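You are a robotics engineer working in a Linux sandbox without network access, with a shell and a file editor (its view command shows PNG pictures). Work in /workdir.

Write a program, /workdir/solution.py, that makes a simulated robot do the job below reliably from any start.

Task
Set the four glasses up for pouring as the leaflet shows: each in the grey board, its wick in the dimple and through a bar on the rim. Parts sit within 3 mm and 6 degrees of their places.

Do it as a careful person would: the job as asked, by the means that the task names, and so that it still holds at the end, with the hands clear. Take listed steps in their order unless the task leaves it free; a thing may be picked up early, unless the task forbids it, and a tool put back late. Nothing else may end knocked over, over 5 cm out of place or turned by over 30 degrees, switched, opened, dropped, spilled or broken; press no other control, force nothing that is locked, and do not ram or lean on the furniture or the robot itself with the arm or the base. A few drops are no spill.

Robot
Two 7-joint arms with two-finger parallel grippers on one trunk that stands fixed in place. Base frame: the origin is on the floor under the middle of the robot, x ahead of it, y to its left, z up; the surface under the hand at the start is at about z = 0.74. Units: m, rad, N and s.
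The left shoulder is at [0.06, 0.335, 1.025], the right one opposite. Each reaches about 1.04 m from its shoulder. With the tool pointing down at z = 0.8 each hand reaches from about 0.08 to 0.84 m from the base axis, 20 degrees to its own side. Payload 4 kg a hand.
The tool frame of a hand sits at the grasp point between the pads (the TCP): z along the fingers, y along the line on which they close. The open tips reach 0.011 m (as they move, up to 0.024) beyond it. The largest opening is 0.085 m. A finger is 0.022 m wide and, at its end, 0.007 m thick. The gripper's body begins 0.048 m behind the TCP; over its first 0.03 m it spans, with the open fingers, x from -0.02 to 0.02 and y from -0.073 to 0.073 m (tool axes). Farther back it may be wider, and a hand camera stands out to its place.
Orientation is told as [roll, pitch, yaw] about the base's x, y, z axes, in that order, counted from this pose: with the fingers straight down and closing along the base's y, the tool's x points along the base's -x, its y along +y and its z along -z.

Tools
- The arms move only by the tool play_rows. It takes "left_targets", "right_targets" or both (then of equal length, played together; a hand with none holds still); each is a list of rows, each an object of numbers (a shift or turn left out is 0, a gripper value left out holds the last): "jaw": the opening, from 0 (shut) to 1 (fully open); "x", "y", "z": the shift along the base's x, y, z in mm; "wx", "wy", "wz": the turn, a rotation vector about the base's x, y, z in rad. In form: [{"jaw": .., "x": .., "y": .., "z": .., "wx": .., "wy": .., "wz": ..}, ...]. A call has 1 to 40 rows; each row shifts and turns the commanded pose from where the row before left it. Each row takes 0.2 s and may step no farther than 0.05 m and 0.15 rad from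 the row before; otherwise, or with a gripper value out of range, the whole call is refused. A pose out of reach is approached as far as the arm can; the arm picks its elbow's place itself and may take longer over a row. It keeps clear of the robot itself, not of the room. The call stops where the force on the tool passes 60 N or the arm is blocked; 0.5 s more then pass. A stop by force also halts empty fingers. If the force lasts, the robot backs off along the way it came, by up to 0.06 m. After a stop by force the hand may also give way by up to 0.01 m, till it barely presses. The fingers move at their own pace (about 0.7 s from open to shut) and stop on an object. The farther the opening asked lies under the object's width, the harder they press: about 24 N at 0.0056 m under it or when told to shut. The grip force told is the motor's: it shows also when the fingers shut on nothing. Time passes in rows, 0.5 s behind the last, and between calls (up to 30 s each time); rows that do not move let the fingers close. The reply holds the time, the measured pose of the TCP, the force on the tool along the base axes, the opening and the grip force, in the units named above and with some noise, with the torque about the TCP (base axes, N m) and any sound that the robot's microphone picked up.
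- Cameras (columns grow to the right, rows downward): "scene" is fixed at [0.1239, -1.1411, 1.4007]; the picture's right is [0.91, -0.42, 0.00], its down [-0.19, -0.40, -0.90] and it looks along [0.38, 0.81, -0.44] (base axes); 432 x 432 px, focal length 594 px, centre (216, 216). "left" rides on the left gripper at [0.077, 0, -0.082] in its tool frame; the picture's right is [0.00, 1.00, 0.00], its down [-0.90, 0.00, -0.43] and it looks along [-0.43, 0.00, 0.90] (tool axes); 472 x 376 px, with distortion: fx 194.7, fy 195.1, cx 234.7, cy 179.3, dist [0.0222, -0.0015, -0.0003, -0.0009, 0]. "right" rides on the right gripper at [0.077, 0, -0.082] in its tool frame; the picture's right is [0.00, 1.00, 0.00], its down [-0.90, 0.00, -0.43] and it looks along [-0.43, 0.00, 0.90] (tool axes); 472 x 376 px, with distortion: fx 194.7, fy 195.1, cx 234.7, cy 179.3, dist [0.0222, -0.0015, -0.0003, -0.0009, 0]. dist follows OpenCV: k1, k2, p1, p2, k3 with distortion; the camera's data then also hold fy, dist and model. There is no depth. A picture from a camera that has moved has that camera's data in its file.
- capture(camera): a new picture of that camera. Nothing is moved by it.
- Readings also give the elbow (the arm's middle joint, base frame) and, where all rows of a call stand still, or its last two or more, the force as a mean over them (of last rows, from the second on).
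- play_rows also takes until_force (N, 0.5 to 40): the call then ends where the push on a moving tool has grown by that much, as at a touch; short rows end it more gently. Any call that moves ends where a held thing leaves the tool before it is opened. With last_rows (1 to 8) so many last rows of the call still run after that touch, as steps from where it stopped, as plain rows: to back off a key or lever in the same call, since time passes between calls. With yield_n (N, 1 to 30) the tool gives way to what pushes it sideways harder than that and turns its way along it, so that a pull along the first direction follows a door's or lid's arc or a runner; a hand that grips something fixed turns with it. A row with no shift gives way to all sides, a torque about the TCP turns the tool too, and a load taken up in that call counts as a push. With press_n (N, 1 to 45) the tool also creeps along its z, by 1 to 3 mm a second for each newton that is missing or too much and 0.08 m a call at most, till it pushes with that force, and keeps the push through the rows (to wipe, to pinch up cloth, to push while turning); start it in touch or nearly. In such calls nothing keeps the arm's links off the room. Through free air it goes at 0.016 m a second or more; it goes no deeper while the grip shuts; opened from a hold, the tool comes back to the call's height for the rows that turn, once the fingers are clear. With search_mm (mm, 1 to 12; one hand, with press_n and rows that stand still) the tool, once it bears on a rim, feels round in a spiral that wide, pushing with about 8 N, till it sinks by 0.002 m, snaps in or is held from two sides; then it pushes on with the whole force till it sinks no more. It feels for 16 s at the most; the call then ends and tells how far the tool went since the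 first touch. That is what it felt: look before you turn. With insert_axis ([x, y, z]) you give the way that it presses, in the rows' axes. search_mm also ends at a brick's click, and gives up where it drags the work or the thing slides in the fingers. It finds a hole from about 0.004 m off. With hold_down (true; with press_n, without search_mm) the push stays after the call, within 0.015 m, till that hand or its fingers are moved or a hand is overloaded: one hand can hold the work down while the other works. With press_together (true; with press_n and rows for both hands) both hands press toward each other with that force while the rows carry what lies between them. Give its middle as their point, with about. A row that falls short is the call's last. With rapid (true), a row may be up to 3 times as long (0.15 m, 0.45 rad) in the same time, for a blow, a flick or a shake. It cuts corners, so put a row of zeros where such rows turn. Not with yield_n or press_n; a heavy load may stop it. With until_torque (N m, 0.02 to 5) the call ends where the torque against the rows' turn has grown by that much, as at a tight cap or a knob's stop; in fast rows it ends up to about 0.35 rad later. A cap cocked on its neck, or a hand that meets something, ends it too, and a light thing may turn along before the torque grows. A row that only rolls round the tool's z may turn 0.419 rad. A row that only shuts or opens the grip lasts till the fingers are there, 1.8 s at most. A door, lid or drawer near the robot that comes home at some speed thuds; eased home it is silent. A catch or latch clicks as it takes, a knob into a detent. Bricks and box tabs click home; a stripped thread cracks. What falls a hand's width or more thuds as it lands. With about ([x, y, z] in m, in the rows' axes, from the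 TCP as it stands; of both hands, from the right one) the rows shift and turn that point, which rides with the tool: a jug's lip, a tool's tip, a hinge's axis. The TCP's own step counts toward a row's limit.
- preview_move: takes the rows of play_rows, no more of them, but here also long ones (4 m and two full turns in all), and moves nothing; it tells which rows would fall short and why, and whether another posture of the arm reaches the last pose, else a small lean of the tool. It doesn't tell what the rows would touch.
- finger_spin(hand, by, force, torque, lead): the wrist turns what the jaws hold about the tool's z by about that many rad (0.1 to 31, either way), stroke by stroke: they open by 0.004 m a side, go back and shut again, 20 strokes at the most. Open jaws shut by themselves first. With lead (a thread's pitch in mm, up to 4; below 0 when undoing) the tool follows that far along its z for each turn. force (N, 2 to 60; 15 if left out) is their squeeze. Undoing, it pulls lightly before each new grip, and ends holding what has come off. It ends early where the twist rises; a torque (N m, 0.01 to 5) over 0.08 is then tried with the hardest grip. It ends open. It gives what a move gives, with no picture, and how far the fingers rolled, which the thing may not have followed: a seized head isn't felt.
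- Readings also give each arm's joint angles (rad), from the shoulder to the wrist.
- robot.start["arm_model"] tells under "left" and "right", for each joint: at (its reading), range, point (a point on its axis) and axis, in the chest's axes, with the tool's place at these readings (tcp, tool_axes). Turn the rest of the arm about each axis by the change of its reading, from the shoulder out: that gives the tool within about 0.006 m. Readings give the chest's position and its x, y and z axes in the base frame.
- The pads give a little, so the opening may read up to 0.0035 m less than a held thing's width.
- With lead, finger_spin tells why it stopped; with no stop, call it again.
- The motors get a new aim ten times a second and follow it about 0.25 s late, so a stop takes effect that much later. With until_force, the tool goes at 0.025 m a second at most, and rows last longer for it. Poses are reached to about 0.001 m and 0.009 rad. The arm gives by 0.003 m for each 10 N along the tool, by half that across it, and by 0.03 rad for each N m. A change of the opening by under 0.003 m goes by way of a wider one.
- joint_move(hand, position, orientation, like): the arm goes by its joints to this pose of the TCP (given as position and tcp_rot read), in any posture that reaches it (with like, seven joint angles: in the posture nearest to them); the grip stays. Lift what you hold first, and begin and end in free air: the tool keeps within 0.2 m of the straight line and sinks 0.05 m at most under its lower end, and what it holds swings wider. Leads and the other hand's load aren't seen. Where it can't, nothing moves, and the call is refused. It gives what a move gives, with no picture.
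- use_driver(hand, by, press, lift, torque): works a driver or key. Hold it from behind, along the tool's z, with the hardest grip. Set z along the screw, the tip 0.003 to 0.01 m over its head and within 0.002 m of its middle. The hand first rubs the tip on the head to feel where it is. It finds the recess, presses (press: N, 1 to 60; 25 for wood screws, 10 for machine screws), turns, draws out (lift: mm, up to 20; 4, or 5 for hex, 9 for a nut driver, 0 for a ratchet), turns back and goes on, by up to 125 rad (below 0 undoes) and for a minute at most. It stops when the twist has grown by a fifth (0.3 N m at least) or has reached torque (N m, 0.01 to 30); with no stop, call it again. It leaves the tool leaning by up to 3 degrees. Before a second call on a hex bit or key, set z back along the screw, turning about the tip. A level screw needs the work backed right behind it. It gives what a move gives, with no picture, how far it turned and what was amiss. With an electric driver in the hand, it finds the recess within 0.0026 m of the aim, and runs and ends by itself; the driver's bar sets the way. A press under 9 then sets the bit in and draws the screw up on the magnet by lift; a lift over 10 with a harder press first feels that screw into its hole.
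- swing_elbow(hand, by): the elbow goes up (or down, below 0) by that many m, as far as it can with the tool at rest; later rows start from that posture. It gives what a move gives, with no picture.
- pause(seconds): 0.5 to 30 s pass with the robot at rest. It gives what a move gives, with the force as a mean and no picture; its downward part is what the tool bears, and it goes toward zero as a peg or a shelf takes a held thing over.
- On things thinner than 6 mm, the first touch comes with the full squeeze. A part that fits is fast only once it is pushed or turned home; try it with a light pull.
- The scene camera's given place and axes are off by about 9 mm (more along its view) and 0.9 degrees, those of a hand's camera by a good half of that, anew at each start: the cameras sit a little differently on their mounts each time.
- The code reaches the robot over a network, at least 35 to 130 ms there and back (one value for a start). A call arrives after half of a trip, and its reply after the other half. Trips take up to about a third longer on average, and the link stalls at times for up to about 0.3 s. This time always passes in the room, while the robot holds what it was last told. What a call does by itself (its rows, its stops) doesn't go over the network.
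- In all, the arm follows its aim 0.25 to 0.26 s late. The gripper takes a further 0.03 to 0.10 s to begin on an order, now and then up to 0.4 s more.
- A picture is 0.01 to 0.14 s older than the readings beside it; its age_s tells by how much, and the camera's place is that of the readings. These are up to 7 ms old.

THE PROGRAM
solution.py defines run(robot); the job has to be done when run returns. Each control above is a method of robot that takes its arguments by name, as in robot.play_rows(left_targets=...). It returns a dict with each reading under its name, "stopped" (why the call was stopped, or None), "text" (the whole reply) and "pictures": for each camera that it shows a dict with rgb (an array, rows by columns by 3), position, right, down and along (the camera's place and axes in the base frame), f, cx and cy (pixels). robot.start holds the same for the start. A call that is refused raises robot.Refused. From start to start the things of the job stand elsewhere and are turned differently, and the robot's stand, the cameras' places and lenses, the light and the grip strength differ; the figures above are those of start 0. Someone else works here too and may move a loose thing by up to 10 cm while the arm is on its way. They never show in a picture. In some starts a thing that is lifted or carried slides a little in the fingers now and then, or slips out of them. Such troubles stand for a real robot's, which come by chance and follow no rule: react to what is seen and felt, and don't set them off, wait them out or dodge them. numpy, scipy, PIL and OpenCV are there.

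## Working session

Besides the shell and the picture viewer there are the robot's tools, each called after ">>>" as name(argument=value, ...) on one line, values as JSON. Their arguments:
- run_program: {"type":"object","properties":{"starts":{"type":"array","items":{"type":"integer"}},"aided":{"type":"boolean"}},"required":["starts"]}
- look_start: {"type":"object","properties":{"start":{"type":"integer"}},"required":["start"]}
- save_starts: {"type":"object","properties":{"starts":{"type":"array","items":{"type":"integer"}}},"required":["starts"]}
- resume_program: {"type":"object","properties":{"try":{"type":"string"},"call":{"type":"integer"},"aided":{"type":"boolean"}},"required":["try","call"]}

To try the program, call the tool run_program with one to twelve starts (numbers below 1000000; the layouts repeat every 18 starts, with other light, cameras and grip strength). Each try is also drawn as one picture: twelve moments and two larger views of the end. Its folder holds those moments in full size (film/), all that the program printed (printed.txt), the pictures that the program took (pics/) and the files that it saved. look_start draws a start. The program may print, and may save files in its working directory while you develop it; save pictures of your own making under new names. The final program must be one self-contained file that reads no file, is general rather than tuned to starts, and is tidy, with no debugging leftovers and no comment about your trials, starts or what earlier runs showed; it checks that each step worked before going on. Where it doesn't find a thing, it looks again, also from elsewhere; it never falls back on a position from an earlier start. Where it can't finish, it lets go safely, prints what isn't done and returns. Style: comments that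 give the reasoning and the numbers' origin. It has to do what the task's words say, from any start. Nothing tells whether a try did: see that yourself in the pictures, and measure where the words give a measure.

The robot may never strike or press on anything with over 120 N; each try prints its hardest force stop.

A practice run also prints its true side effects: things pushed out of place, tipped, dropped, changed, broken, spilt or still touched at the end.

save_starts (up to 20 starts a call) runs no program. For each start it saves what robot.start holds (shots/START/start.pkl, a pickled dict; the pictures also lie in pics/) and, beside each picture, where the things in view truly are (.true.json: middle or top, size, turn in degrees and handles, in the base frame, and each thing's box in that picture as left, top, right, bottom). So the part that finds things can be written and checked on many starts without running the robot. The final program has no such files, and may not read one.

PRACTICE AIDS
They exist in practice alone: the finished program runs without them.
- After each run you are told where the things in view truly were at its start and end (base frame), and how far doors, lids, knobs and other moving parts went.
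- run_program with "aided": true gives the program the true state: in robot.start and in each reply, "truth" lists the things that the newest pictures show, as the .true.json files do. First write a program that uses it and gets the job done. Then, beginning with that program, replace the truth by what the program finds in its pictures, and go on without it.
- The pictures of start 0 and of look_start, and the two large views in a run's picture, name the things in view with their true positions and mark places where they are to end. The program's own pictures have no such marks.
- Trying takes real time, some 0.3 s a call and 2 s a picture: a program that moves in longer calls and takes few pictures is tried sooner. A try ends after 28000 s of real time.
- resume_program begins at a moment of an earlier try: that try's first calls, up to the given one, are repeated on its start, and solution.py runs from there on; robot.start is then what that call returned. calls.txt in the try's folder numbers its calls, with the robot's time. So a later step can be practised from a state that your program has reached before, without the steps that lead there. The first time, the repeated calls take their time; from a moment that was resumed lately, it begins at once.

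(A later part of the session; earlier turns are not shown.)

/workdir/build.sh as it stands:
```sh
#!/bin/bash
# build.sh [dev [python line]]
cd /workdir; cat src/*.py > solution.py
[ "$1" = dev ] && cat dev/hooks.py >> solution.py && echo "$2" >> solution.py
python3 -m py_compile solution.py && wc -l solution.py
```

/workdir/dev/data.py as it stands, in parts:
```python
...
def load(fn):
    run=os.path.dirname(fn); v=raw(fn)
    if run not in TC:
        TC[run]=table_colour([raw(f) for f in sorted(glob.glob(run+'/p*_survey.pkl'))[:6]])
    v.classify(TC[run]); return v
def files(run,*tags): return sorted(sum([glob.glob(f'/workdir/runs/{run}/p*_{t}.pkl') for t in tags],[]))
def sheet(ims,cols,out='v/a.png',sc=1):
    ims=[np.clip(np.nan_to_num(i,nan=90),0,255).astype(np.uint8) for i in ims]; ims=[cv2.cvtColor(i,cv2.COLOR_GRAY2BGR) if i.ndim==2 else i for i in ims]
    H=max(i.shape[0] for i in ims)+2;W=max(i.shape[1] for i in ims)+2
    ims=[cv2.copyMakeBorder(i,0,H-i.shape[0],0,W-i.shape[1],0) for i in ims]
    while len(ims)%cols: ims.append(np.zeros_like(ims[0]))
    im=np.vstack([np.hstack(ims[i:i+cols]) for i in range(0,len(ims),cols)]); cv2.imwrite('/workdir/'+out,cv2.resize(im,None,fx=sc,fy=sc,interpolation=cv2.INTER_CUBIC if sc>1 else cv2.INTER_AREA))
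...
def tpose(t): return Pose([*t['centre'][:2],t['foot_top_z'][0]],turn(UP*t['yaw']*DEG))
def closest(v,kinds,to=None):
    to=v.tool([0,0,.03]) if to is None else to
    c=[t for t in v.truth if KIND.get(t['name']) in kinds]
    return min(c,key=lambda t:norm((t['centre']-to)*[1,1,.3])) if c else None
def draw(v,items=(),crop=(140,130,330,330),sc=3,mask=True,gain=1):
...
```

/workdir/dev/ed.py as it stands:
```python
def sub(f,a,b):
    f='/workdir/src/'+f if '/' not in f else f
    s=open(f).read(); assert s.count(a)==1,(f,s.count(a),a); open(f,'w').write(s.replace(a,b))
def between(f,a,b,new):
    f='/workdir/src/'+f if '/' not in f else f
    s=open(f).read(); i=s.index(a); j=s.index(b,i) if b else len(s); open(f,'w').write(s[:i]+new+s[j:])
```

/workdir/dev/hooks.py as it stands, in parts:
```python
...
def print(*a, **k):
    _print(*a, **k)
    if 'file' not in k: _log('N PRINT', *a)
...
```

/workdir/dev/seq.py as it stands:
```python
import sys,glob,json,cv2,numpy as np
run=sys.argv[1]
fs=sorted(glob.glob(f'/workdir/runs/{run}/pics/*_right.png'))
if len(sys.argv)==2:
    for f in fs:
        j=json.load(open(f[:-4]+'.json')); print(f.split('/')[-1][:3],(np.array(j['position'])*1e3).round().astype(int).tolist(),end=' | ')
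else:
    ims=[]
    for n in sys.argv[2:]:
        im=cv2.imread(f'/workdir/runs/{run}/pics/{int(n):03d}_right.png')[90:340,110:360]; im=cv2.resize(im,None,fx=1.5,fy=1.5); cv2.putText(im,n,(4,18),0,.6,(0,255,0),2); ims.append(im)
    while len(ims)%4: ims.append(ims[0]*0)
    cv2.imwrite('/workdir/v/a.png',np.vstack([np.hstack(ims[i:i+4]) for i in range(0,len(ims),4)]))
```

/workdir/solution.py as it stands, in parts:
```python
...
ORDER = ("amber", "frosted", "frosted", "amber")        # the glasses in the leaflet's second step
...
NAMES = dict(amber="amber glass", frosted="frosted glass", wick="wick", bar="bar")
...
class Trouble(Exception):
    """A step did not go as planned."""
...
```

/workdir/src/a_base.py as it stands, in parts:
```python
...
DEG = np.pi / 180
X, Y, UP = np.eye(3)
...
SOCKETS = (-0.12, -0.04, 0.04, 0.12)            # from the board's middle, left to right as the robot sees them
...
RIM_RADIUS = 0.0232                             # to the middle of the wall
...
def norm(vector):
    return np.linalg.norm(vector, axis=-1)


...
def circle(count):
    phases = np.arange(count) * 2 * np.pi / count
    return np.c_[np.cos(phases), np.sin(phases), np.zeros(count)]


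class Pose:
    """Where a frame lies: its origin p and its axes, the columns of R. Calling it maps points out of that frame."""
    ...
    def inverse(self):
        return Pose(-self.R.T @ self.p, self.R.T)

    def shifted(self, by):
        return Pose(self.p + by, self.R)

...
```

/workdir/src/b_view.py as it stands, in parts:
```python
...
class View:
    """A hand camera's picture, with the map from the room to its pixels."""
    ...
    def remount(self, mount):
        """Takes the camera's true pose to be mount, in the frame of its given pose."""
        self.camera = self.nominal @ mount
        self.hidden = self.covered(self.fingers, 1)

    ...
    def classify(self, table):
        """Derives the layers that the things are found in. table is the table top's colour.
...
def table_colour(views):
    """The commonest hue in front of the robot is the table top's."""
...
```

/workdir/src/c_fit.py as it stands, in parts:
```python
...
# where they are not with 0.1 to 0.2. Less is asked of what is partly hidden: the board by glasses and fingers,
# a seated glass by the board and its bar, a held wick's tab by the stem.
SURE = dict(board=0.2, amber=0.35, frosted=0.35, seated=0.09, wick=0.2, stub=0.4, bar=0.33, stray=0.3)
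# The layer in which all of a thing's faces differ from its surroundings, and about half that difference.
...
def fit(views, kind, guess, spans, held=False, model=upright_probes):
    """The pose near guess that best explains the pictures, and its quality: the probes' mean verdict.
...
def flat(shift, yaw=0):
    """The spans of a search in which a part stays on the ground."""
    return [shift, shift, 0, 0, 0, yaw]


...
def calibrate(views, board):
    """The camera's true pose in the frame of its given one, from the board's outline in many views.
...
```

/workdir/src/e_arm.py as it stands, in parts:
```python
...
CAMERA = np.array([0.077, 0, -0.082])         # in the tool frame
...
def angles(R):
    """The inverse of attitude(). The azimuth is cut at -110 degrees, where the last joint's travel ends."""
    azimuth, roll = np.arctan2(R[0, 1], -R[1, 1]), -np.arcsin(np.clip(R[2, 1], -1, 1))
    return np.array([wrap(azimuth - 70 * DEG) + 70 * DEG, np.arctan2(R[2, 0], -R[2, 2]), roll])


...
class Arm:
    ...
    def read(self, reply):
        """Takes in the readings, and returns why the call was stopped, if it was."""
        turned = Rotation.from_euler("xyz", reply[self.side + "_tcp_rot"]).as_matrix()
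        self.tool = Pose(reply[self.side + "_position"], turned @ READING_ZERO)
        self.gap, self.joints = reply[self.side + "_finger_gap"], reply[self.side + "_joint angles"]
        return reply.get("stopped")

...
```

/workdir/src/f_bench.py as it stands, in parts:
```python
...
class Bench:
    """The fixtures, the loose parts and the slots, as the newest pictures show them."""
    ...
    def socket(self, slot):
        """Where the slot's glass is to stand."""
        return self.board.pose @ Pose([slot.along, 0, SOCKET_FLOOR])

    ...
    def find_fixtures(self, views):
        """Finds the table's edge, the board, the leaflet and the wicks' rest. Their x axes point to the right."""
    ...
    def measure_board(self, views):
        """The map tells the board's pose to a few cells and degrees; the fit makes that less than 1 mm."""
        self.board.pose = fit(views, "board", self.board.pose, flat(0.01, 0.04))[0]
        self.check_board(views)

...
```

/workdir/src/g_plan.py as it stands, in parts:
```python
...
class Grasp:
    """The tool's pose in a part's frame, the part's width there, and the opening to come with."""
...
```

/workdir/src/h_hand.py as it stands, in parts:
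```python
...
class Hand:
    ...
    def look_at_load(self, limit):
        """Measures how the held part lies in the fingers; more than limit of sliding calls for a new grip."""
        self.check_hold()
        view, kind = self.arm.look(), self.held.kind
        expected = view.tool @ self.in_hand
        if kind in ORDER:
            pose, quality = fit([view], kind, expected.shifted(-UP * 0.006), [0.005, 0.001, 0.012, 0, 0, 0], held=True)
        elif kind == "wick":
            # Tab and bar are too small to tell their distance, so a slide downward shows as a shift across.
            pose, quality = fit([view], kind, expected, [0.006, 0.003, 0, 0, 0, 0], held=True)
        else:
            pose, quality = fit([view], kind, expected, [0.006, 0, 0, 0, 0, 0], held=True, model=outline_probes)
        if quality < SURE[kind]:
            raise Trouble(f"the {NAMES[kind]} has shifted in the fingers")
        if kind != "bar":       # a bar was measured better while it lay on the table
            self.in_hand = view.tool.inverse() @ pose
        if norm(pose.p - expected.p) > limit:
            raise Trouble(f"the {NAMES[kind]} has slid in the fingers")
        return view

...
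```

View /workdir/v/a.png

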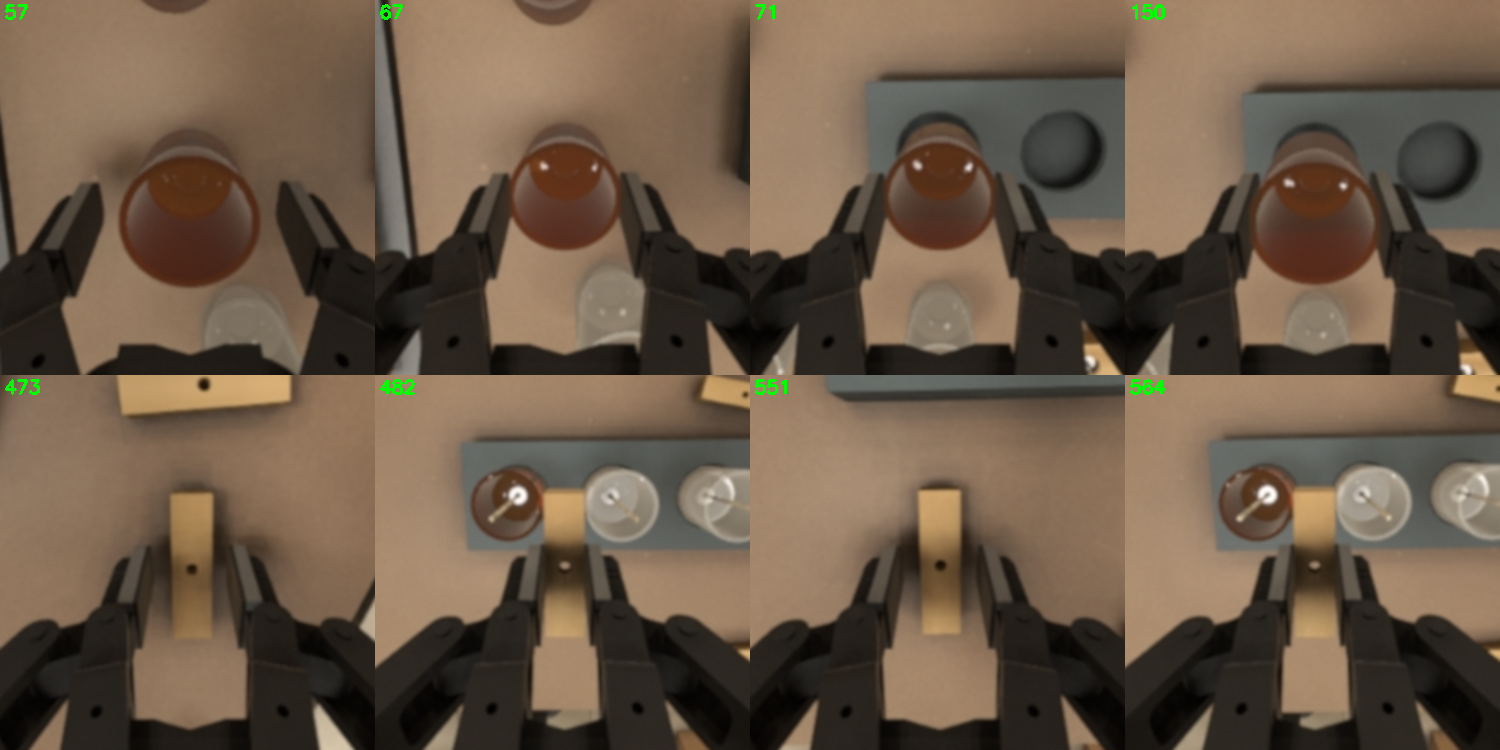

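```bash
cd /workdir; export OMP_NUM_THREADS=1; cat runs/032_start209/pics/067_right.json; cat > dev/plain.py <<'E'
exec(open('/workdir/dev/data.py').read())
import json
for f in sorted(glob.glob('/workdir/src/[e-i]_*.py')): exec(compile(open(f).read(),f,'exec'),G)
CAMR=np.array([[0,1,0],[-np.cos(np.arcsin(.4298)),0,-.4298],[-.4298,0,np.cos(np.arcsin(.4298))]]).T
def pview(run,n,gap=.085,mount=Pose()):
    j=json.load(open(f'/workdir/runs/{run}/pics/{n:03d}_right.json')); j['rgb']=cv2.imread(f'/workdir/runs/{run}/pics/{n:03d}_right.png')[...,::-1]
    R=Rotation.from_matrix(np.array([j['right'],j['down'],j['along']]).T).as_matrix()@CAMR.T
    v=View(j,Pose(np.array(j['position'])-R@CAMERA,R),gap,mount); v.name=f'xxxx{n}'; return v
def setup(run):
    ns=sorted(int(os.path.basename(f)[:3]) for f in glob.glob(f'/workdir/runs/{run}/pics/*_right.png'))[1:]
    vs=[pview(run,n) for n in ns[:12]]; tc=table_colour(vs[:6]); [v.classify(tc) for v in vs]
    b=Bench(); b.find_fixtures(vs[:6]); m=calibrate(vs,b.board.pose)
    def get(n,gap=.085):
        v=pview(run,n,gap,m); v.classify(tc); return v
    return get,ns
E
cat > dev/t209.py <<'E'
exec(open('/workdir/dev/plain.py').read())
get,ns=setup('032_start209')
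g=Grasp([0,0,.039],[0,0,.008],0,15,.05,.075); ims=[]
for n in (67,71,147,150):
    v=get(n,.0495); e=v.tool@g.tool.inverse()
    p,q=fit([v],'amber',e.shifted(-UP*.006),[.005,.001,.012,0,0,0],held=True)
    p2,q2=fit([v],'amber',e.shifted(-UP*.012),[.01,.001,.02,0,.3,0],held=True)
    print(n,(p.p-e.p)*1e3,round(q,2),'| free',(p2.p-e.p)*1e3,round(p2.tilt/DEG,1),round(q2,2))
    ims.append(draw(v,[(p(circle(48)*RIM_RADIUS+UP*.058),(0,255,0)),(p(circle(24)*.025),(255,0,0)),(p2(circle(24)*.025),(0,0,255))],crop=(170,150,300,300),mask=False))
sheet(ims,4)
E
python3 dev/t209.py
```

```text
{"position": [0.7458, 0.0512, 0.9109], "right": [0.0001, -1.0, -0.0027], "down": [-0.9823, -0.0007, 0.1874], "along": [-0.1874, 0.0026, -0.9823], "f": 194.7, "cx": 234.7, "cy": 179.3, "fy": 195.1, "dist": [0.0222, -0.0015, -0.0003, -0.0009, 0], "model": "radial", "age_s": 0.102}67 [ 5.   -0.4  -2.43] 0.36 | free [-12.14  -0.11 -28.61] 12.6 0.71
71 [ 5.72 -0.28  1.66] 0.46 | free [  2.33  -0.24 -25.55] 1.1 0.75
147 [-0.6  -0.14 -1.19] 0.65 | free [-1.31 -0.12 -1.09] 1.4 0.66
150 [-1.55 -0.19 -7.24] 0.73 | free [-0.84 -0.2  -7.32] 1.1 0.74
```

View /workdir/v/a.png

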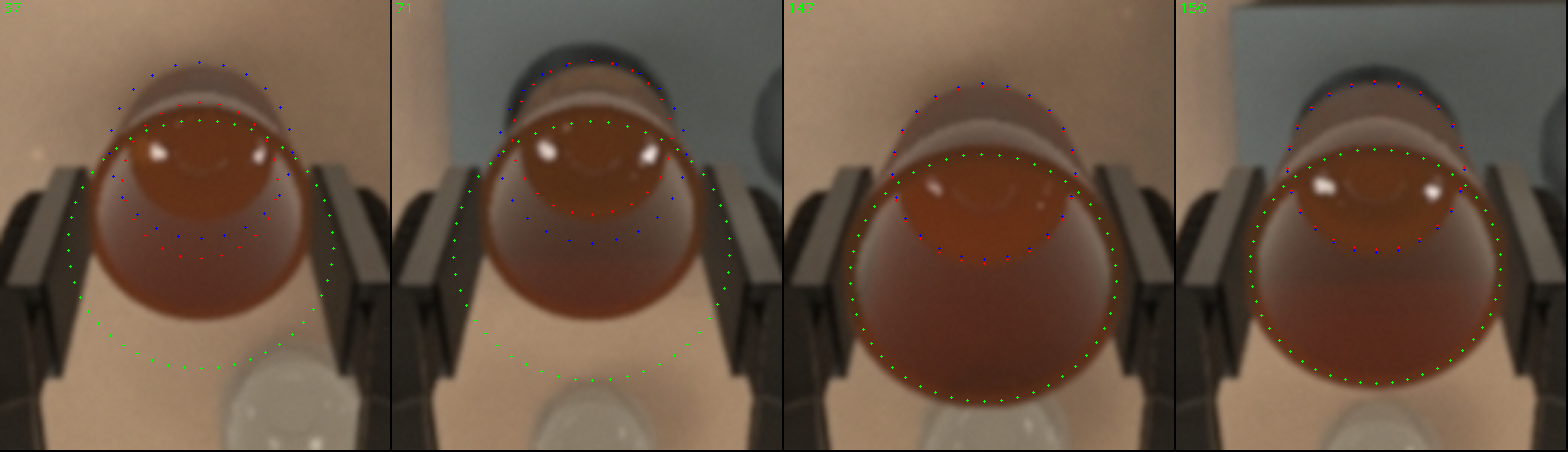

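```bash
cd /workdir; export OMP_NUM_THREADS=1; cat > dev/theld.py <<'E'
exec(open('/workdir/dev/plain.py').read())
rows=[]
for run in sorted(os.listdir('/workdir/runs')):
    if run<'020': continue
    for f in files(run,'look_at_load'):
        v=raw(f)
        if not .045<v.d['right_finger_gap']<.052 or not v.truth or not files(run,'survey'): continue
        try: v=load(f)
        except Exception: continue
        t=closest(v,['amber','frosted']); kind=KIND[t['name']]; az,lean,_=angles(v.tool.R)
        g=Grasp([0,0,.039],[0,0,.008],0,round(lean/DEG/5)*5,.05,.075); e=v.tool@g.tool.inverse()
        r=[]
        for c,sp in ((.006,[.005,.001,.012]),(.012,[.008,.001,.018])):
            p,q=fit([v],kind,e.shifted(-UP*c),sp+[0,0,0],held=True); r+=[*((p(UP*.029)-t['centre'])*1e3),q]
        rows.append(r+[(t['centre'][2]-e(UP*.029)[2])*1e3])
        if r[7]<.58 or norm(np.array(r[4:6]))>2 or abs(r[6])>4: print(v.name,kind,round(lean/DEG),np.array(rows[-1]),t['tilt'])
rows=np.array(rows); print(len(rows)); print(np.percentile(rows,[0,5,50,95,100],axis=0))
get,ns=setup('032_start209'); g=Grasp([0,0,.039],[0,0,.008],0,15,.05,.075)
for n in (67,71,147,150):
    v=get(n,.0495); e=v.tool@g.tool.inverse(); p,q=fit([v],'amber',e.shifted(-UP*.012),[.008,.001,.018,0,0,0],held=True); print(n,(p.p-e.p)*1e3,q)
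for n in (340,482,564):
    v=get(n,.0175); p,q=fit([v],'amber',Pose([.73,-.1,.752]),flat(.005)); print(n,p.p*1e3,q)
E
timeout 570 python3 dev/theld.py
```

```text
161
[[-1.57 -1.08 -3.16  0.59 -1.62 -1.07 -3.21  0.59 -2.96]
 [-1.13 -0.59 -2.29  0.65 -1.2  -0.61 -2.35  0.65 -0.96]
 [-0.13 -0.02 -1.21  0.73 -0.13 -0.03 -1.26  0.73  0.03]
 [ 0.82  0.69 -0.39  0.77  0.81  0.74 -0.28  0.77  0.92]
 [ 1.11  0.87  0.13  0.84  1.33  0.89 -0.03  0.85  1.33]]
67 [  0.77  -0.12 -26.15] 0.679554063368359
71 [  1.31  -0.26 -25.62] 0.7438404803430166
147 [-0.6  -0.13 -1.22] 0.653638189520988
150 [-1.64 -0.2  -7.42] 0.731674139606253
340 [729.56 -98.85 752.  ] 0.6942668654434851
482 [730.09 -99.55 752.  ] 0.7228933552904411
564 [729.95 -99.4  752.  ] 0.711072523960037
```

```bash
cd /workdir; export OMP_NUM_THREADS=1; python3 - <<'E'
exec(open('dev/ed.py').read())
sub('h_hand.py','''            pose, quality = fit([view], kind, expected.shifted(-UP * 0.006), [0.005, 0.001, 0.012, 0, 0, 0], held=True)
''','''            # The search covers the 3 cm that a glass can slide before its rim leaves the pads.
            pose, quality = fit([view], kind, expected.shifted(-UP * 0.012), [0.008, 0.001, 0.018, 0, 0, 0], held=True)
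''')
sub('h_hand.py','''        if quality < SURE[kind]:
            raise Trouble(f"the {NAMES[kind]} has shifted''','''        if quality < SURE["held" if kind in ORDER else kind]:
            raise Trouble(f"the {NAMES[kind]} has shifted''')
sub('c_fit.py','''a held wick's tab by the stem.
SURE = dict(board=0.2, amber=0.35, frosted=0.35, seated=0.09,''','''a held wick's tab by the stem. More is asked of a held glass, since the
# dark fingers can pass for part of a rim.
SURE = dict(board=0.2, amber=0.35, frosted=0.35, held=0.5, seated=0.09,''')
E
./build.sh; awk 'length>120{print FILENAME": "FNR}' src/*.py; cp solution.py old/final_033.py
```

```text
1586 solution.py
```

>>> run_program(starts=[210,211,212,214])

```text
start 210: the program ran to its end; ended at 819 s after 520 calls; force stops 0; side effects: none; picture: runs/033_start210/film.png
truly, at the start (base frame, m): amber glass middle [0.514, 0.096, 0.769], turned -79.0 degrees; tabbed wick middle [0.571, -0.103, 0.795], turned -91.0 degrees; wick bar middle [0.528, -0.405, 0.747], turned 50.0 degrees; frosted glass middle [0.526, 0.017, 0.769], turned 141.0 degrees; tabbed wick middle [0.57, -0.145, 0.795], turned -91.0 degrees; wick bar middle [0.616, -0.392, 0.747], turned 134.0 degrees; frosted glass middle [0.681, 0.197, 0.769], turned -111.0 degrees; tabbed wick middle [0.57, -0.187, 0.795], turned -91.0 degrees; wick bar middle [0.778, -0.183, 0.747], turned 117.0 degrees; amber glass middle [0.713, 0.107, 0.769], turned -61.0 degrees; tabbed wick middle [0.569, -0.229, 0.795], turned -91.0 degrees; wick bar middle [0.778, -0.311, 0.747], turned -101.0 degrees; wick rest middle [0.57, -0.166, 0.746], turned -91.0 degrees; pouring board middle [0.68, -0.12, 0.752], turned -90.0 degrees
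truly, at the end (base frame, m): amber glass middle [0.68, -0.24, 0.781], turned -32.0 degrees; tabbed wick middle [0.681, 0.0, 0.804], turned -47.0 degrees; wick bar middle [0.679, -0.16, 0.811], turned 0.0 degrees; frosted glass middle [0.68, -0.079, 0.781], turned -130.0 degrees; tabbed wick middle [0.68, -0.079, 0.804], turned -47.0 degrees; wick bar middle [0.68, -0.08, 0.811], turned -180.0 degrees; frosted glass middle [0.68, -0.159, 0.781], turned -82.0 degrees; tabbed wick middle [0.68, -0.159, 0.803], turned -32.0 degrees; wick bar middle [0.68, -0.238, 0.811], turned 180.0 degrees; amber glass middle [0.68, 0.0, 0.781], turned -106.0 degrees; tabbed wick middle [0.681, -0.239, 0.804], turned -91.0 degrees; wick bar middle [0.68, 0.001, 0.811], turned 180.0 degrees; wick rest middle [0.57, -0.166, 0.746], turned -91.0 degrees; pouring board middle [0.68, -0.12, 0.752], turned -90.0 degrees; gift tray middle [0.652, 0.425, 0.755], turned -90.0 degrees
Setback: the amber glass is not where it was
All four glasses are set up.

start 211: the program ran to its end; ended at 1036 s after 643 calls; force stops 0; side effects: none; picture: runs/033_start211/film.png
truly, at the start (base frame, m): amber glass middle [0.787, 0.08, 0.769], turned 84.0 degrees; tabbed wick middle [0.495, -0.151, 0.795], turned -76.0 degrees; wick bar middle [0.743, -0.43, 0.747], turned 101.0 degrees; frosted glass middle [0.458, -0.043, 0.769], turned 87.0 degrees; tabbed wick middle [0.505, -0.192, 0.795], turned -76.0 degrees; wick bar middle [0.489, -0.412, 0.747], turned 137.0 degrees; frosted glass middle [0.653, 0.092, 0.769], turned 84.0 degrees; tabbed wick middle [0.515, -0.233, 0.795], turned -76.0 degrees; wick bar middle [0.477, -0.527, 0.747], turned -98.0 degrees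; amber glass middle [0.552, 0.087, 0.769], turned 161.0 degrees; tabbed wick middle [0.525, -0.274, 0.795], turned -76.0 degrees; wick bar middle [0.581, -0.403, 0.747], turned -113.0 degrees; gift tray middle [0.602, 0.375, 0.755], turned -90.0 degrees; wick rest middle [0.51, -0.213, 0.746], turned -76.0 degrees; pouring board middle [0.63, -0.17, 0.752], turned -90.0 degrees; purple wax rose middle [0.82, 0.33, 0.759], turned -90.0 degrees
truly, at the end (base frame, m): amber glass middle [0.63, -0.29, 0.781], turned 114.0 degrees; tabbed wick middle [0.631, -0.051, 0.803], turned -46.0 degrees; wick bar middle [0.63, -0.209, 0.811], turned 180.0 degrees; frosted glass middle [0.63, -0.13, 0.781], turned 131.0 degrees; tabbed wick middle [0.63, -0.129, 0.803], turned -46.0 degrees; wick bar middle [0.63, -0.13, 0.811], turned 180.0 degrees; frosted glass middle [0.63, -0.21, 0.781], turned 128.0 degrees; tabbed wick middle [0.63, -0.21, 0.804], turned -32.0 degrees; wick bar middle [0.63, -0.29, 0.811], turned 180.0 degrees; amber glass middle [0.63, -0.051, 0.781], turned 161.0 degrees; tabbed wick middle [0.631, -0.29, 0.804], turned -76.0 degrees; wick bar middle [0.63, -0.051, 0.811], turned -180.0 degrees; wick rest middle [0.51, -0.213, 0.746], turned -76.0 degrees; pouring board middle [0.63, -0.17, 0.752], turned -90.0 degrees; gift tray middle [0.602, 0.375, 0.755], turned -90.0 degrees
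Setback: the frosted glass is not where it was
Setback: the glass does not enter its socket
All four glasses are set up.

start 212: the program ran to its end; ended at 784 s after 501 calls; force stops 0; side effects: none; picture: runs/033_start212/film.png
truly, at the start (base frame, m): amber glass middle [0.425, -0.038, 0.769], turned 141.0 degrees; tabbed wick middle [0.509, -0.141, 0.795], turned -84.0 degrees; wick bar middle [0.541, -0.391, 0.747], turned -90.0 degrees; frosted glass middle [0.734, 0.095, 0.769], turned 178.0 degrees; tabbed wick middle [0.513, -0.183, 0.795], turned -84.0 degrees; wick bar middle [0.516, -0.507, 0.747], turned 34.0 degrees; frosted glass middle [0.484, 0.073, 0.769], turned -155.0 degrees; tabbed wick middle [0.517, -0.225, 0.795], turned -84.0 degrees; wick bar middle [0.647, -0.391, 0.747], turned 126.0 degrees; amber glass middle [0.537, -0.044, 0.769], turned 80.0 degrees; tabbed wick middle [0.521, -0.266, 0.795], turned -84.0 degrees; wick bar middle [0.747, -0.458, 0.747], turned -8.0 degrees; wick rest middle [0.515, -0.204, 0.746], turned -84.0 degrees; pouring board middle [0.63, -0.17, 0.752], turned -90.0 degrees; gift tray middle [0.602, 0.375, 0.755], turned -90.0 degrees; leaflet middle [0.86, -0.201, 0.873], turned -91.0 degrees
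truly, at the end (base frame, m): amber glass middle [0.631, -0.29, 0.781], turned -168.0 degrees; tabbed wick middle [0.631, -0.05, 0.804], turned -41.0 degrees; wick bar middle [0.63, -0.049, 0.811], turned 180.0 degrees; frosted glass middle [0.63, -0.211, 0.781], turned -137.0 degrees; tabbed wick middle [0.629, -0.129, 0.803], turned -45.0 degrees; wick bar middle [0.629, -0.211, 0.811], turned 0.0 degrees; frosted glass middle [0.629, -0.13, 0.781], turned -111.0 degrees; tabbed wick middle [0.629, -0.21, 0.803], turned -41.0 degrees; wick bar middle [0.629, -0.129, 0.811], turned 0.0 degrees; amber glass middle [0.631, -0.05, 0.781], turned 80.0 degrees; tabbed wick middle [0.631, -0.29, 0.803], turned -82.0 degrees; wick bar middle [0.631, -0.289, 0.811], turned 0.0 degrees; wick rest middle [0.515, -0.203, 0.746], turned -85.0 degrees; pouring board middle [0.63, -0.17, 0.752], turned -90.0 degrees; gift tray middle [0.602, 0.375, 0.755], turned -90.0 degrees; leaflet middle [0.86, -0.201, 0.873], turned -91.0 degrees
All four glasses are set up.

start 214: the program ran to its end; ended at 805 s after 513 calls; force stops 0; side effects: none; picture: runs/033_start214/film.png
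truly, at the start (base frame, m): amber glass middle [0.605, 0.104, 0.769], turned -148.0 degrees; tabbed wick middle [0.573, -0.223, 0.795], turned -110.0 degrees; wick bar middle [0.779, -0.238, 0.747], turned 49.0 degrees; frosted glass middle [0.538, -0.026, 0.769], turned -41.0 degrees; tabbed wick middle [0.559, -0.263, 0.795], turned -110.0 degrees; wick bar middle [0.749, -0.411, 0.747], turned 169.0 degrees; frosted glass middle [0.699, 0.08, 0.769], turned -174.0 degrees; tabbed wick middle [0.544, -0.302, 0.795], turned -110.0 degrees; wick bar middle [0.841, -0.491, 0.747], turned 11.0 degrees; amber glass middle [0.781, -0.043, 0.769], turned 170.0 degrees; tabbed wick middle [0.53, -0.342, 0.795], turned -110.0 degrees; wick bar middle [0.599, -0.479, 0.747], turned 171.0 degrees; wick rest middle [0.551, -0.282, 0.746], turned -110.0 degrees; pouring board middle [0.68, -0.17, 0.752], turned -90.0 degrees
truly, at the end (base frame, m): amber glass middle [0.681, -0.29, 0.781], turned -104.0 degrees; tabbed wick middle [0.681, -0.05, 0.803], turned -170.0 degrees; wick bar middle [0.68, -0.289, 0.811], turned 0.0 degrees; frosted glass middle [0.681, -0.13, 0.781], turned 3.0 degrees; tabbed wick middle [0.681, -0.13, 0.803], turned -157.0 degrees; wick bar middle [0.682, -0.05, 0.811], turned 180.0 degrees; frosted glass middle [0.68, -0.211, 0.781], turned -127.0 degrees; tabbed wick middle [0.679, -0.211, 0.803], turned -170.0 degrees; wick bar middle [0.68, -0.211, 0.811], turned 0.0 degrees; amber glass middle [0.681, -0.05, 0.781], turned 176.0 degrees; tabbed wick middle [0.681, -0.29, 0.804], turned -110.0 degrees; wick bar middle [0.681, -0.13, 0.811], turned 180.0 degrees; wick rest middle [0.551, -0.282, 0.746], turned -110.0 degrees; pouring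 board middle [0.68, -0.17, 0.752], turned -90.0 degrees
Setback: the amber glass has slid in the fingers
All four glasses are set up.
```

```bash
cd /workdir; export OMP_NUM_THREADS=1; cmp solution.py old/final_033.py && echo same; python3 dev/seq.py 033_start211 | cut -c1-2300
```

```text
same
000 [348, -176, 1170] | 006 [498, -452, 1138] | 010 [491, -191, 1135] | 013 [493, 72, 1137] | 017 [718, 61, 1136] | 021 [715, -192, 1135] | 024 [714, -449, 1138] | 028 [625, -170, 976] | 032 [625, -232, 1010] | 035 [623, -132, 988] | 039 [622, -172, 1001] | 043 [623, -211, 1007] | 047 [623, -122, 988] | 051 [601, 84, 944] | 056 [604, 86, 889] | 062 [601, 86, 910] | 066 [682, -48, 941] | 084 [580, -169, 992] | 088 [579, 70, 990] | 091 [507, -41, 946] | 096 [510, -43, 886] | 108 [510, -42, 911] | 112 [663, -94, 942] | 127 [579, -248, 988] | 130 [580, -8, 991] | 134 [704, 91, 945] | 138 [705, 92, 887] | 144 [477, -431, 1136] | 147 [476, -177, 1136] | 151 [476, 89, 1136] | 154 [693, 80, 1135] | 157 [700, -175, 1137] | 161 [694, -436, 1134] | 165 [579, -165, 994] | 169 [582, 68, 989] | 172 [582, -8, 990] | 176 [577, -251, 993] | 180 [581, -328, 992] | 183 [581, -92, 994] | 187 [578, -167, 989] | 190 [581, -408, 992] | 194 [767, 46, 946] | 198 [766, 48, 885] | 208 [767, 47, 910] | 211 [666, -172, 949] | 224 [580, -92, 994] | 228 [581, -327, 990] | 231 [820, 89, 954] | 235 [817, 89, 893] | 247 [817, 87, 917] | 251 [652, -267, 959] | 267 [501, -476, 1137] | 270 [494, -215, 1138] | 273 [497, 48, 1135] | 277 [719, 34, 1138] | 281 [715, -214, 1133] | 284 [718, -475, 1138] | 287 [580, -168, 994] | 291 [581, 70, 991] | 294 [579, -8, 992] | 297 [579, -250, 990] | 300 [581, -326, 992] | 303 [580, -91, 993] | 307 [580, -172, 990] | 310 [582, -406, 994] | 313 [780, -266, 947] | 318 [781, -262,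 889] | 325 [782, -266, 909] | 328 [670, -253, 941] | 344 [578, -410, 990] | 347 [581, -168, 991] | 350 [536, -173, 1000] | 354 [533, -173, 937] | 366 [659, -89, 1035] | 380 [579, -169, 989] | 383 [581, 73, 994] | 386 [545, -218, 999] | 390 [545, -213, 941] | 398 [660, -171, 1039] | 414 [580, -252, 992] | 418 [578, -7, 990] | 421 [551, -264, 999] | 425 [545, -266, 940] | 438 [659, -169, 1037] | 463 [581, -329, 991] | 467 [579, -87, 991] | 471 [570, -274, 995] | 475 [569, -273, 940] | 485 [662, -250, 1040] | 499 [581, -408, 988] | 502 [583, -169, 992] | 505 [596, -356, 930] | 509 [599, -359, 873] | 518 [663, -90, 998] | 536 [578, -167, 992] | 539 [582, 71, 990] | 543 [524, -446, 929] | 547 [522, -445, 875] | 558 [664, -171, 998] | 585 [581, -11, 991] | 588 [580, -250, 992] | 591 [796, -420
```

```bash
cd /workdir; export OMP_NUM_THREADS=1; cat > dev/t211.py <<'E'
exec(open('/workdir/dev/plain.py').read())
get,ns=setup('033_start211'); ims=[]
b=Bench(); vs=[get(n) for n in (144,147,151,154,157,161)]; b.find_fixtures(vs); b.measure_board(vs); print('board',b.board.pose.p*1e3,b.board.pose.yaw/DEG)
for n in (247,251,325,328):
    v=get(n,.0495); a=angles(v.tool.R)/DEG
    g=Grasp([0,0,.039],[0,0,.008],0,round((a[1]-15)/10)*10+15,.05,.075); e=v.tool@g.tool.inverse()
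    p,q=fit([v],'amber',e.shifted(-UP*.012),[.008,.001,.018,0,0,0],held=True)
    p2,q2=fit([v],'amber',p,[.004,.001,.004,0,.2,0],held=True)
    print(n,a,p.p*1e3,(p.p-e.p)*1e3,round(q,2),round(p.tilt/DEG,1),'| free',(p2.p-e.p)*1e3,round(p2.tilt/DEG,1),round(q2,2))
    ims.append(draw(v,[(p(circle(48)*RIM_RADIUS+UP*.058),(0,255,0)),(p(circle(24)*.025),(255,0,0)),(b.socket(b.slots[3])(circle(36)*.026+UP*.013),(0,255,255))],crop=(170,150,300,320),mask=False))
sheet(ims,4)
E
python3 dev/t211.py; awk 'NR>=228 && NR<=250' runs/033_start211/calls.txt | tr '\n' ';'
```

```text
board [ 630.12 -169.21  740.  ] -90.0350589314274
247 [15.16 24.46 -0.  ] [785.97  78.89 765.06] [1.01 0.18 0.66] 0.73 0.5 | free [2.87 0.73 1.42] 1.4 0.75
251 [44.66 25.    0.07] [ 630.08 -288.83  807.  ] [0.89 0.75 1.01] 0.73 0.1 | free [1.65 1.5  1.56] 1.0 0.73
325 [-0.1  14.84 -0.23] [ 730.03 -266.63  762.49] [-0.37 -0.14 -0.9 ] 0.66 0.3 | free [-1.08 -0.18 -0.56] 1.4 0.67
328 [44.61 14.79  0.42] [ 632.21 -288.72  794.91] [ 0.12 -0.13 -0.12] 0.71 0.5 | free [ 0.1  -0.16  0.11] 0.6 0.71
228 385.1 s play_rows;229 387.3 s play_rows;230 388.4 s pause;231 388.5 s capture;232 391.6 s play_rows;233 392.7 s pause;234 392.8 s capture;235 395.2 s play_rows;236 396.4 s pause;237 396.5 s capture;238 399.5 s play_rows;239 400.6 s pause;240 400.8 s capture;241 403.1 s play_rows;242 404.2 s pause;243 405.3 s pause;244 405.5 s capture;245 407.8 s play_rows;246 408.9 s pause;247 409.1 s capture;248 419.1 s play_rows;249 420.2 s pause;250 420.3 s capture;
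```

View /workdir/v/a.png

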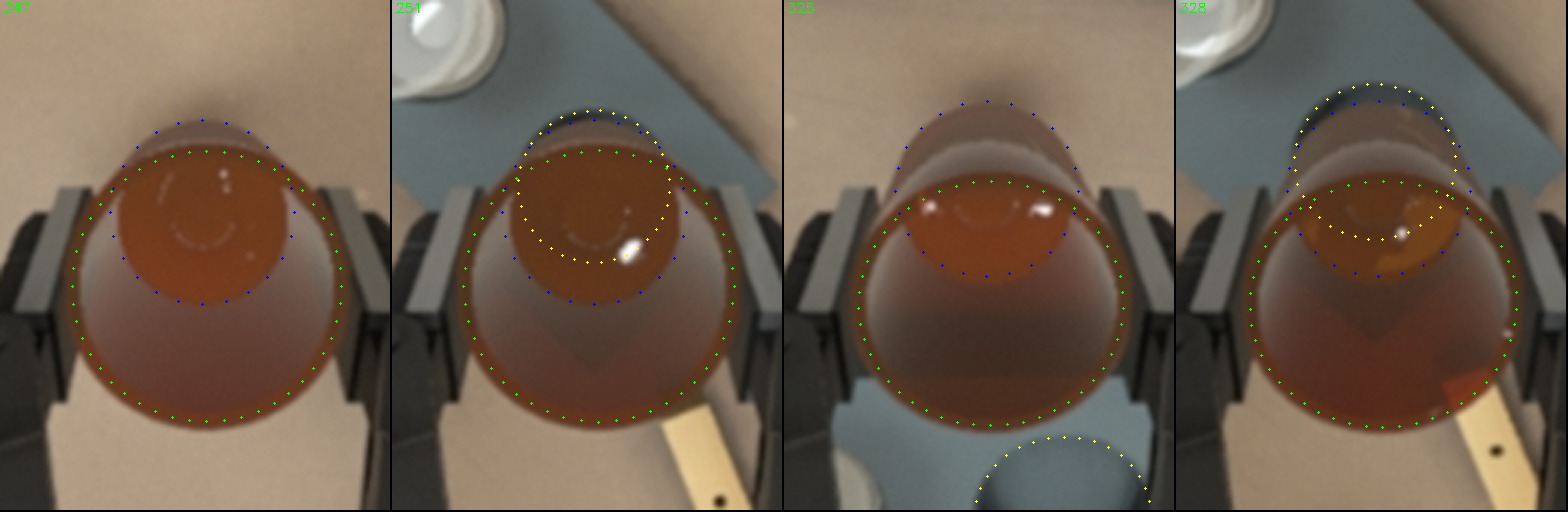

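>>> run_program(starts=[216,217,220])

```text
start 216: the program ran to its end; ended at 709 s after 453 calls; force stops 0; side effects: none; picture: runs/034_start216/film.png
truly, at the start (base frame, m): amber glass middle [0.575, 0.211, 0.769], turned -14.0 degrees; tabbed wick middle [0.577, -0.096, 0.795], turned -77.0 degrees; wick bar middle [0.615, -0.353, 0.747], turned -116.0 degrees; frosted glass middle [0.595, -0.002, 0.769], turned 153.0 degrees; tabbed wick middle [0.587, -0.137, 0.795], turned -77.0 degrees; wick bar middle [0.525, -0.341, 0.747], turned 103.0 degrees; frosted glass middle [0.696, 0.104, 0.769], turned -132.0 degrees; tabbed wick middle [0.596, -0.178, 0.795], turned -77.0 degrees; wick bar middle [0.596, -0.444, 0.747], turned 122.0 degrees; amber glass middle [0.842, -0.06, 0.769], turned 80.0 degrees; tabbed wick middle [0.605, -0.219, 0.795], turned -77.0 degrees; wick bar middle [0.853, -0.334, 0.747], turned 94.0 degrees; wick rest middle [0.591, -0.157, 0.746], turned -77.0 degrees; gift tray middle [0.702, 0.425, 0.755], turned -90.0 degrees; pouring board middle [0.73, -0.12, 0.752], turned -90.0 degrees
truly, at the end (base frame, m): amber glass middle [0.729, -0.241, 0.781], turned 46.0 degrees; tabbed wick middle [0.731, 0.0, 0.803], turned -48.0 degrees; wick bar middle [0.731, 0.0, 0.811], turned -180.0 degrees; frosted glass middle [0.73, -0.081, 0.781], turned -162.0 degrees; tabbed wick middle [0.73, -0.081, 0.804], turned -33.0 degrees; wick bar middle [0.729, -0.161, 0.811], turned -180.0 degrees; frosted glass middle [0.729, -0.161, 0.781], turned -69.0 degrees; tabbed wick middle [0.73, -0.161, 0.803], turned -47.0 degrees; wick bar middle [0.729, -0.241, 0.811], turned 180.0 degrees; amber glass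 middle [0.731, 0.0, 0.781], turned 79.0 degrees; tabbed wick middle [0.729, -0.241, 0.803], turned -77.0 degrees; wick bar middle [0.729, -0.082, 0.811], turned 180.0 degrees; wick rest middle [0.591, -0.157, 0.746], turned -77.0 degrees; pouring board middle [0.73, -0.12, 0.752], turned -90.0 degrees
All four glasses are set up.

start 217: the program ran to its end; ended at 819 s after 525 calls; force stops 0; side effects: none; picture: runs/034_start217/film.png
truly, at the start (base frame, m): amber glass middle [0.532, -0.015, 0.769], turned -136.0 degrees; tabbed wick middle [0.505, -0.181, 0.795], turned -83.0 degrees; wick bar middle [0.499, -0.38, 0.747], turned -163.0 degrees; frosted glass middle [0.487, 0.091, 0.769], turned -91.0 degrees; tabbed wick middle [0.51, -0.223, 0.795], turned -83.0 degrees; wick bar middle [0.542, -0.47, 0.747], turned 53.0 degrees; frosted glass middle [0.502, -0.105, 0.769], turned 3.0 degrees; tabbed wick middle [0.515, -0.265, 0.795], turned -83.0 degrees; wick bar middle [0.446, -0.3, 0.747], turned 90.0 degrees; amber glass middle [0.624, 0.004, 0.769], turned 149.0 degrees; tabbed wick middle [0.52, -0.307, 0.795], turned -83.0 degrees; wick bar middle [0.44, -0.484, 0.747], turned 40.0 degrees; wick rest middle [0.512, -0.244, 0.746], turned -83.0 degrees; pouring board middle [0.63, -0.22, 0.752], turned -90.0 degrees; gift tray middle [0.602, 0.325, 0.755], turned -90.0 degrees
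truly, at the end (base frame, m): amber glass middle [0.63, -0.34, 0.781], turned -91.0 degrees; tabbed wick middle [0.632, -0.1, 0.803], turned -41.0 degrees; wick bar middle [0.63, -0.1, 0.811], turned -180.0 degrees; frosted glass middle [0.63, -0.26, 0.781], turned -46.0 degrees; tabbed wick middle [0.629, -0.18, 0.803], turned -41.0 degrees; wick bar middle [0.629, -0.261, 0.811], turned 0.0 degrees; frosted glass middle [0.63, -0.18, 0.781], turned -13.0 degrees; tabbed wick middle [0.629, -0.26, 0.803], turned -40.0 degrees; wick bar middle [0.628, -0.18, 0.811], turned 180.0 degrees; amber glass middle [0.631, -0.1, 0.781], turned 149.0 degrees; tabbed wick middle [0.631, -0.34, 0.804], turned -80.0 degrees; wick bar middle [0.63, -0.34, 0.811], turned 0.0 degrees; wick rest middle [0.512, -0.244, 0.746], turned -83.0 degrees; pouring board middle [0.63, -0.22, 0.752], turned -90.0 degrees; gift tray middle [0.602, 0.325, 0.755], turned -90.0 degrees
Setback: stopped in row 10 (right hand): the held thing left the tool; the commanded pose is now the measured one
All four glasses are set up.

start 220: the program ran to its end; ended at 990 s after 611 calls; force stops 0; side effects: none; picture: runs/034_start220/film.png
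truly, at the start (base frame, m): amber glass middle [0.501, -0.011, 0.769], turned 166.0 degrees; tabbed wick middle [0.499, -0.086, 0.795], turned -87.0 degrees; wick bar middle [0.439, -0.15, 0.747], turned -78.0 degrees; frosted glass middle [0.637, 0.049, 0.769], turned -3.0 degrees; tabbed wick middle [0.501, -0.128, 0.795], turned -87.0 degrees; wick bar middle [0.734, -0.508, 0.747], turned -23.0 degrees; frosted glass middle [0.454, 0.123, 0.769], turned -136.0 degrees; tabbed wick middle [0.503, -0.17, 0.795], turned -87.0 degrees; wick bar middle [0.603, -0.402, 0.747], turned -21.0 degrees; amber glass middle [0.832, 0.045, 0.769], turned 137.0 degrees; tabbed wick middle [0.505, -0.212, 0.795], turned -87.0 degrees; wick bar middle [0.687, -0.416, 0.747], turned 77.0 degrees; wick rest middle [0.502, -0.149, 0.746], turned -87.0 degrees; pouring board middle [0.63, -0.17, 0.752], turned -90.0 degrees; gift tray middle [0.602, 0.375, 0.755], turned -90.0 degrees; leaflet middle [0.848, -0.223, 0.873], turned -95.0 degrees
truly, at the end (base frame, m): amber glass middle [0.631, -0.049, 0.781], turned -164.0 degrees; tabbed wick middle [0.63, -0.049, 0.803], turned -41.0 degrees; wick bar middle [0.63, -0.05, 0.811], turned 0.0 degrees; frosted glass middle [0.631, -0.131, 0.781], turned 72.0 degrees; tabbed wick middle [0.631, -0.13, 0.803], turned -42.0 degrees; wick bar middle [0.63, -0.289, 0.811], turned 0.0 degrees; frosted glass middle [0.631, -0.211, 0.781], turned -75.0 degrees; tabbed wick middle [0.631, -0.21, 0.804], turned -42.0 degrees; wick bar middle [0.63, -0.13, 0.811], turned 0.0 degrees; amber glass middle [0.631, -0.29, 0.781], turned -117.0 degrees; tabbed wick middle [0.631, -0.29, 0.804], turned -87.0 degrees; wick bar middle [0.63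, -0.211, 0.811], turned -180.0 degrees; wick rest middle [0.503, -0.148, 0.746], turned -88.0 degrees; pouring board middle [0.63, -0.17, 0.752], turned -90.0 degrees; gift tray middle [0.602, 0.375, 0.755], turned -90.0 degrees; leaflet middle [0.848, -0.223, 0.873], turned -95.0 degrees
Setback: the glass does not enter its socket
Setback: the glass does not enter its socket
All four glasses are set up.
```

```bash
cd /workdir; export OMP_NUM_THREADS=1; cat > dev/t220.py <<'E'
exec(open('/workdir/dev/plain.py').read())
get,ns=setup('034_start220'); ims=[]
b=Bench(); vs=[get(n) for n in ns[:6]]; b.find_fixtures(vs); b.measure_board(vs); print('board',b.board.pose.p*1e3,b.board.pose.yaw/DEG)
for i,n in enumerate(ns[12:90],12):
    v=pview('034_start220',n); p=v.tool.p
    if p[2]>1.02 and ns[i-1] and pview('034_start220',ns[i-1]).tool.p[2]<1:
        vs=[get(m) for m in ns[i:i+6]]; b.find_fixtures(vs); b.measure_board(vs); print(n,'survey board',b.board.pose.p*1e3,b.board.pose.yaw/DEG)
    if abs(p[0]-.63)<.015 and .81<p[2]<.87 and -.31<p[1]<-.03:
        v=get(n,.0495); a=angles(v.tool.R)/DEG
        g=Grasp([0,0,.039],[0,0,.008],0,round((a[1]-15)/10)*10+15,.05,.075); e=v.tool@g.tool.inverse()
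        (p,q),k=max(((fit([v],k,e.shifted(-UP*.012),[.008,.001,.018,0,0,0],held=True),k) for k in('amber','frosted')),key=lambda r:r[0][1])
        one=fit([v],'board',b.board.pose,flat(.003,.01))[0]
        print(n,k,a,p.p*1e3,'slide',(p.p-e.p)*1e3,round(q,2),'tilt',round(p.tilt/DEG,1),'one-view board',one.p*1e3)
E
python3 dev/t220.py
```

```text
board [ 630.65 -169.24  740.  ] -90.0756309108018
69 amber [-0.01 15.12  0.21] [630.65 -49.99 795.51] slide [ 0.03  0.26 -2.02] 0.74 tilt 0.2 one-view board [ 630.18 -170.03  740.  ]
84 survey board [ 630.7 -169.3  740. ] -89.97969650653603
147 amber [ 0.04 15.07  0.02] [632.31 -47.79 795.24] slide [-0.38  0.18 -0.54] 0.75 tilt 0.1 one-view board [ 630.21 -170.01  740.  ]
188 frosted [45.11 15.06  0.27] [ 630.26 -129.38  811.37] slide [-1.   -0.28 -0.32] 0.76 tilt 0.3 one-view board [ 630.13 -170.43  740.  ]
241 survey board [ 630.87 -168.97  740.  ] -90.04166400383558
300 frosted [59.88 15.02 -0.01] [ 632.07 -209.99  794.76] slide [-0.53 -0.04  0.23] 0.79 tilt 0.0 one-view board [ 630.36 -170.3   740.  ]
```

```bash
cd /workdir; export OMP_NUM_THREADS=1; cat > dev/tb2.py <<'E'
exec(open('/workdir/dev/plain.py').read())
rows=[]
for run in sorted(os.listdir('/workdir/runs')):
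    if run<'024' or len(files(run,'survey'))<6: continue
    H=[f for f in files(run,'look_at_load') if .045<raw(f).d['right_finger_gap']<.052]
    if not H or not raw(H[0]).truth: continue
    m=raw(H[0]); mount=m.nominal.inverse()@m.camera
    vs=[load(f) for f in files(run,'survey')[:6]]; [v.remount(mount) for v in vs]
    b=Bench(); b.find_fixtures(vs); b.measure_board(vs); P0=b.board.pose; cum=P0
    for f in H:
        v=load(f); tb=closest(v,['board']); t=closest(v,['amber','frosted']); T=tpose(tb); l=T.inverse()(np.array(t['centre']))
        if abs(l[1])>.006 or abs(l[0])>.13: continue
        al=[min(SOCKETS,key=lambda s:abs(s-l[0])),0,0]
        g=Grasp([0,0,.039],[0,0,.008],0,round(angles(v.tool.R)[1]/DEG/5)*5,.05,.075); e=v.tool@g.tool.inverse()
        p,q=fit([v],KIND[t['name']],e.shifted(-UP*.012),[.008,.001,.018,0,0,0],held=True); eg=(p(UP*.029)-t['centre'])[:2]
        cum=fit([v],'board',cum,flat(.001))[0]
        c=[P0,fit([v],'board',P0,flat(.001))[0],fit([v],'board',P0,flat(.002))[0],cum]
        rows.append([(P(al)-T(al))[:2]-eg for P in c]+[(P(al)-T(al))[:2] for P in c])
rows=np.array(rows)*1e3; print(len(rows))
for i,n in enumerate(['survey','1mm','2mm','cum 1mm']*2): print(n,'rel' if i<4 else 'abs','mean',rows[:,i].mean(0),'sd',rows[:,i].std(0),'r50,90,100',np.percentile(norm(rows[:,i]),[50,90,100]))
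E
timeout 570 python3 dev/tb2.py
```

```text
68
survey rel mean [0.27 0.14] sd [0.4  0.42] r50,90,100 [0.55 0.98 1.19]
1mm rel mean [ 0.05 -0.02] sd [0.43 0.47] r50,90,100 [0.57 1.   1.13]
2mm rel mean [-0.01 -0.15] sd [0.46 0.58] r50,90,100 [0.65 1.14 1.38]
cum 1mm rel mean [-0.03 -0.2 ] sd [0.43 0.48] r50,90,100 [0.59 1.01 1.52]
survey abs mean [0.25 0.18] sd [0.4  0.36] r50,90,100 [0.55 0.93 1.17]
1mm abs mean [0.03 0.02] sd [0.41 0.42] r50,90,100 [0.5  0.86 1.15]
2mm abs mean [-0.04 -0.12] sd [0.44 0.58] r50,90,100 [0.63 1.06 1.45]
cum 1mm abs mean [-0.05 -0.17] sd [0.4  0.44] r50,90,100 [0.53 0.89 1.17]
```

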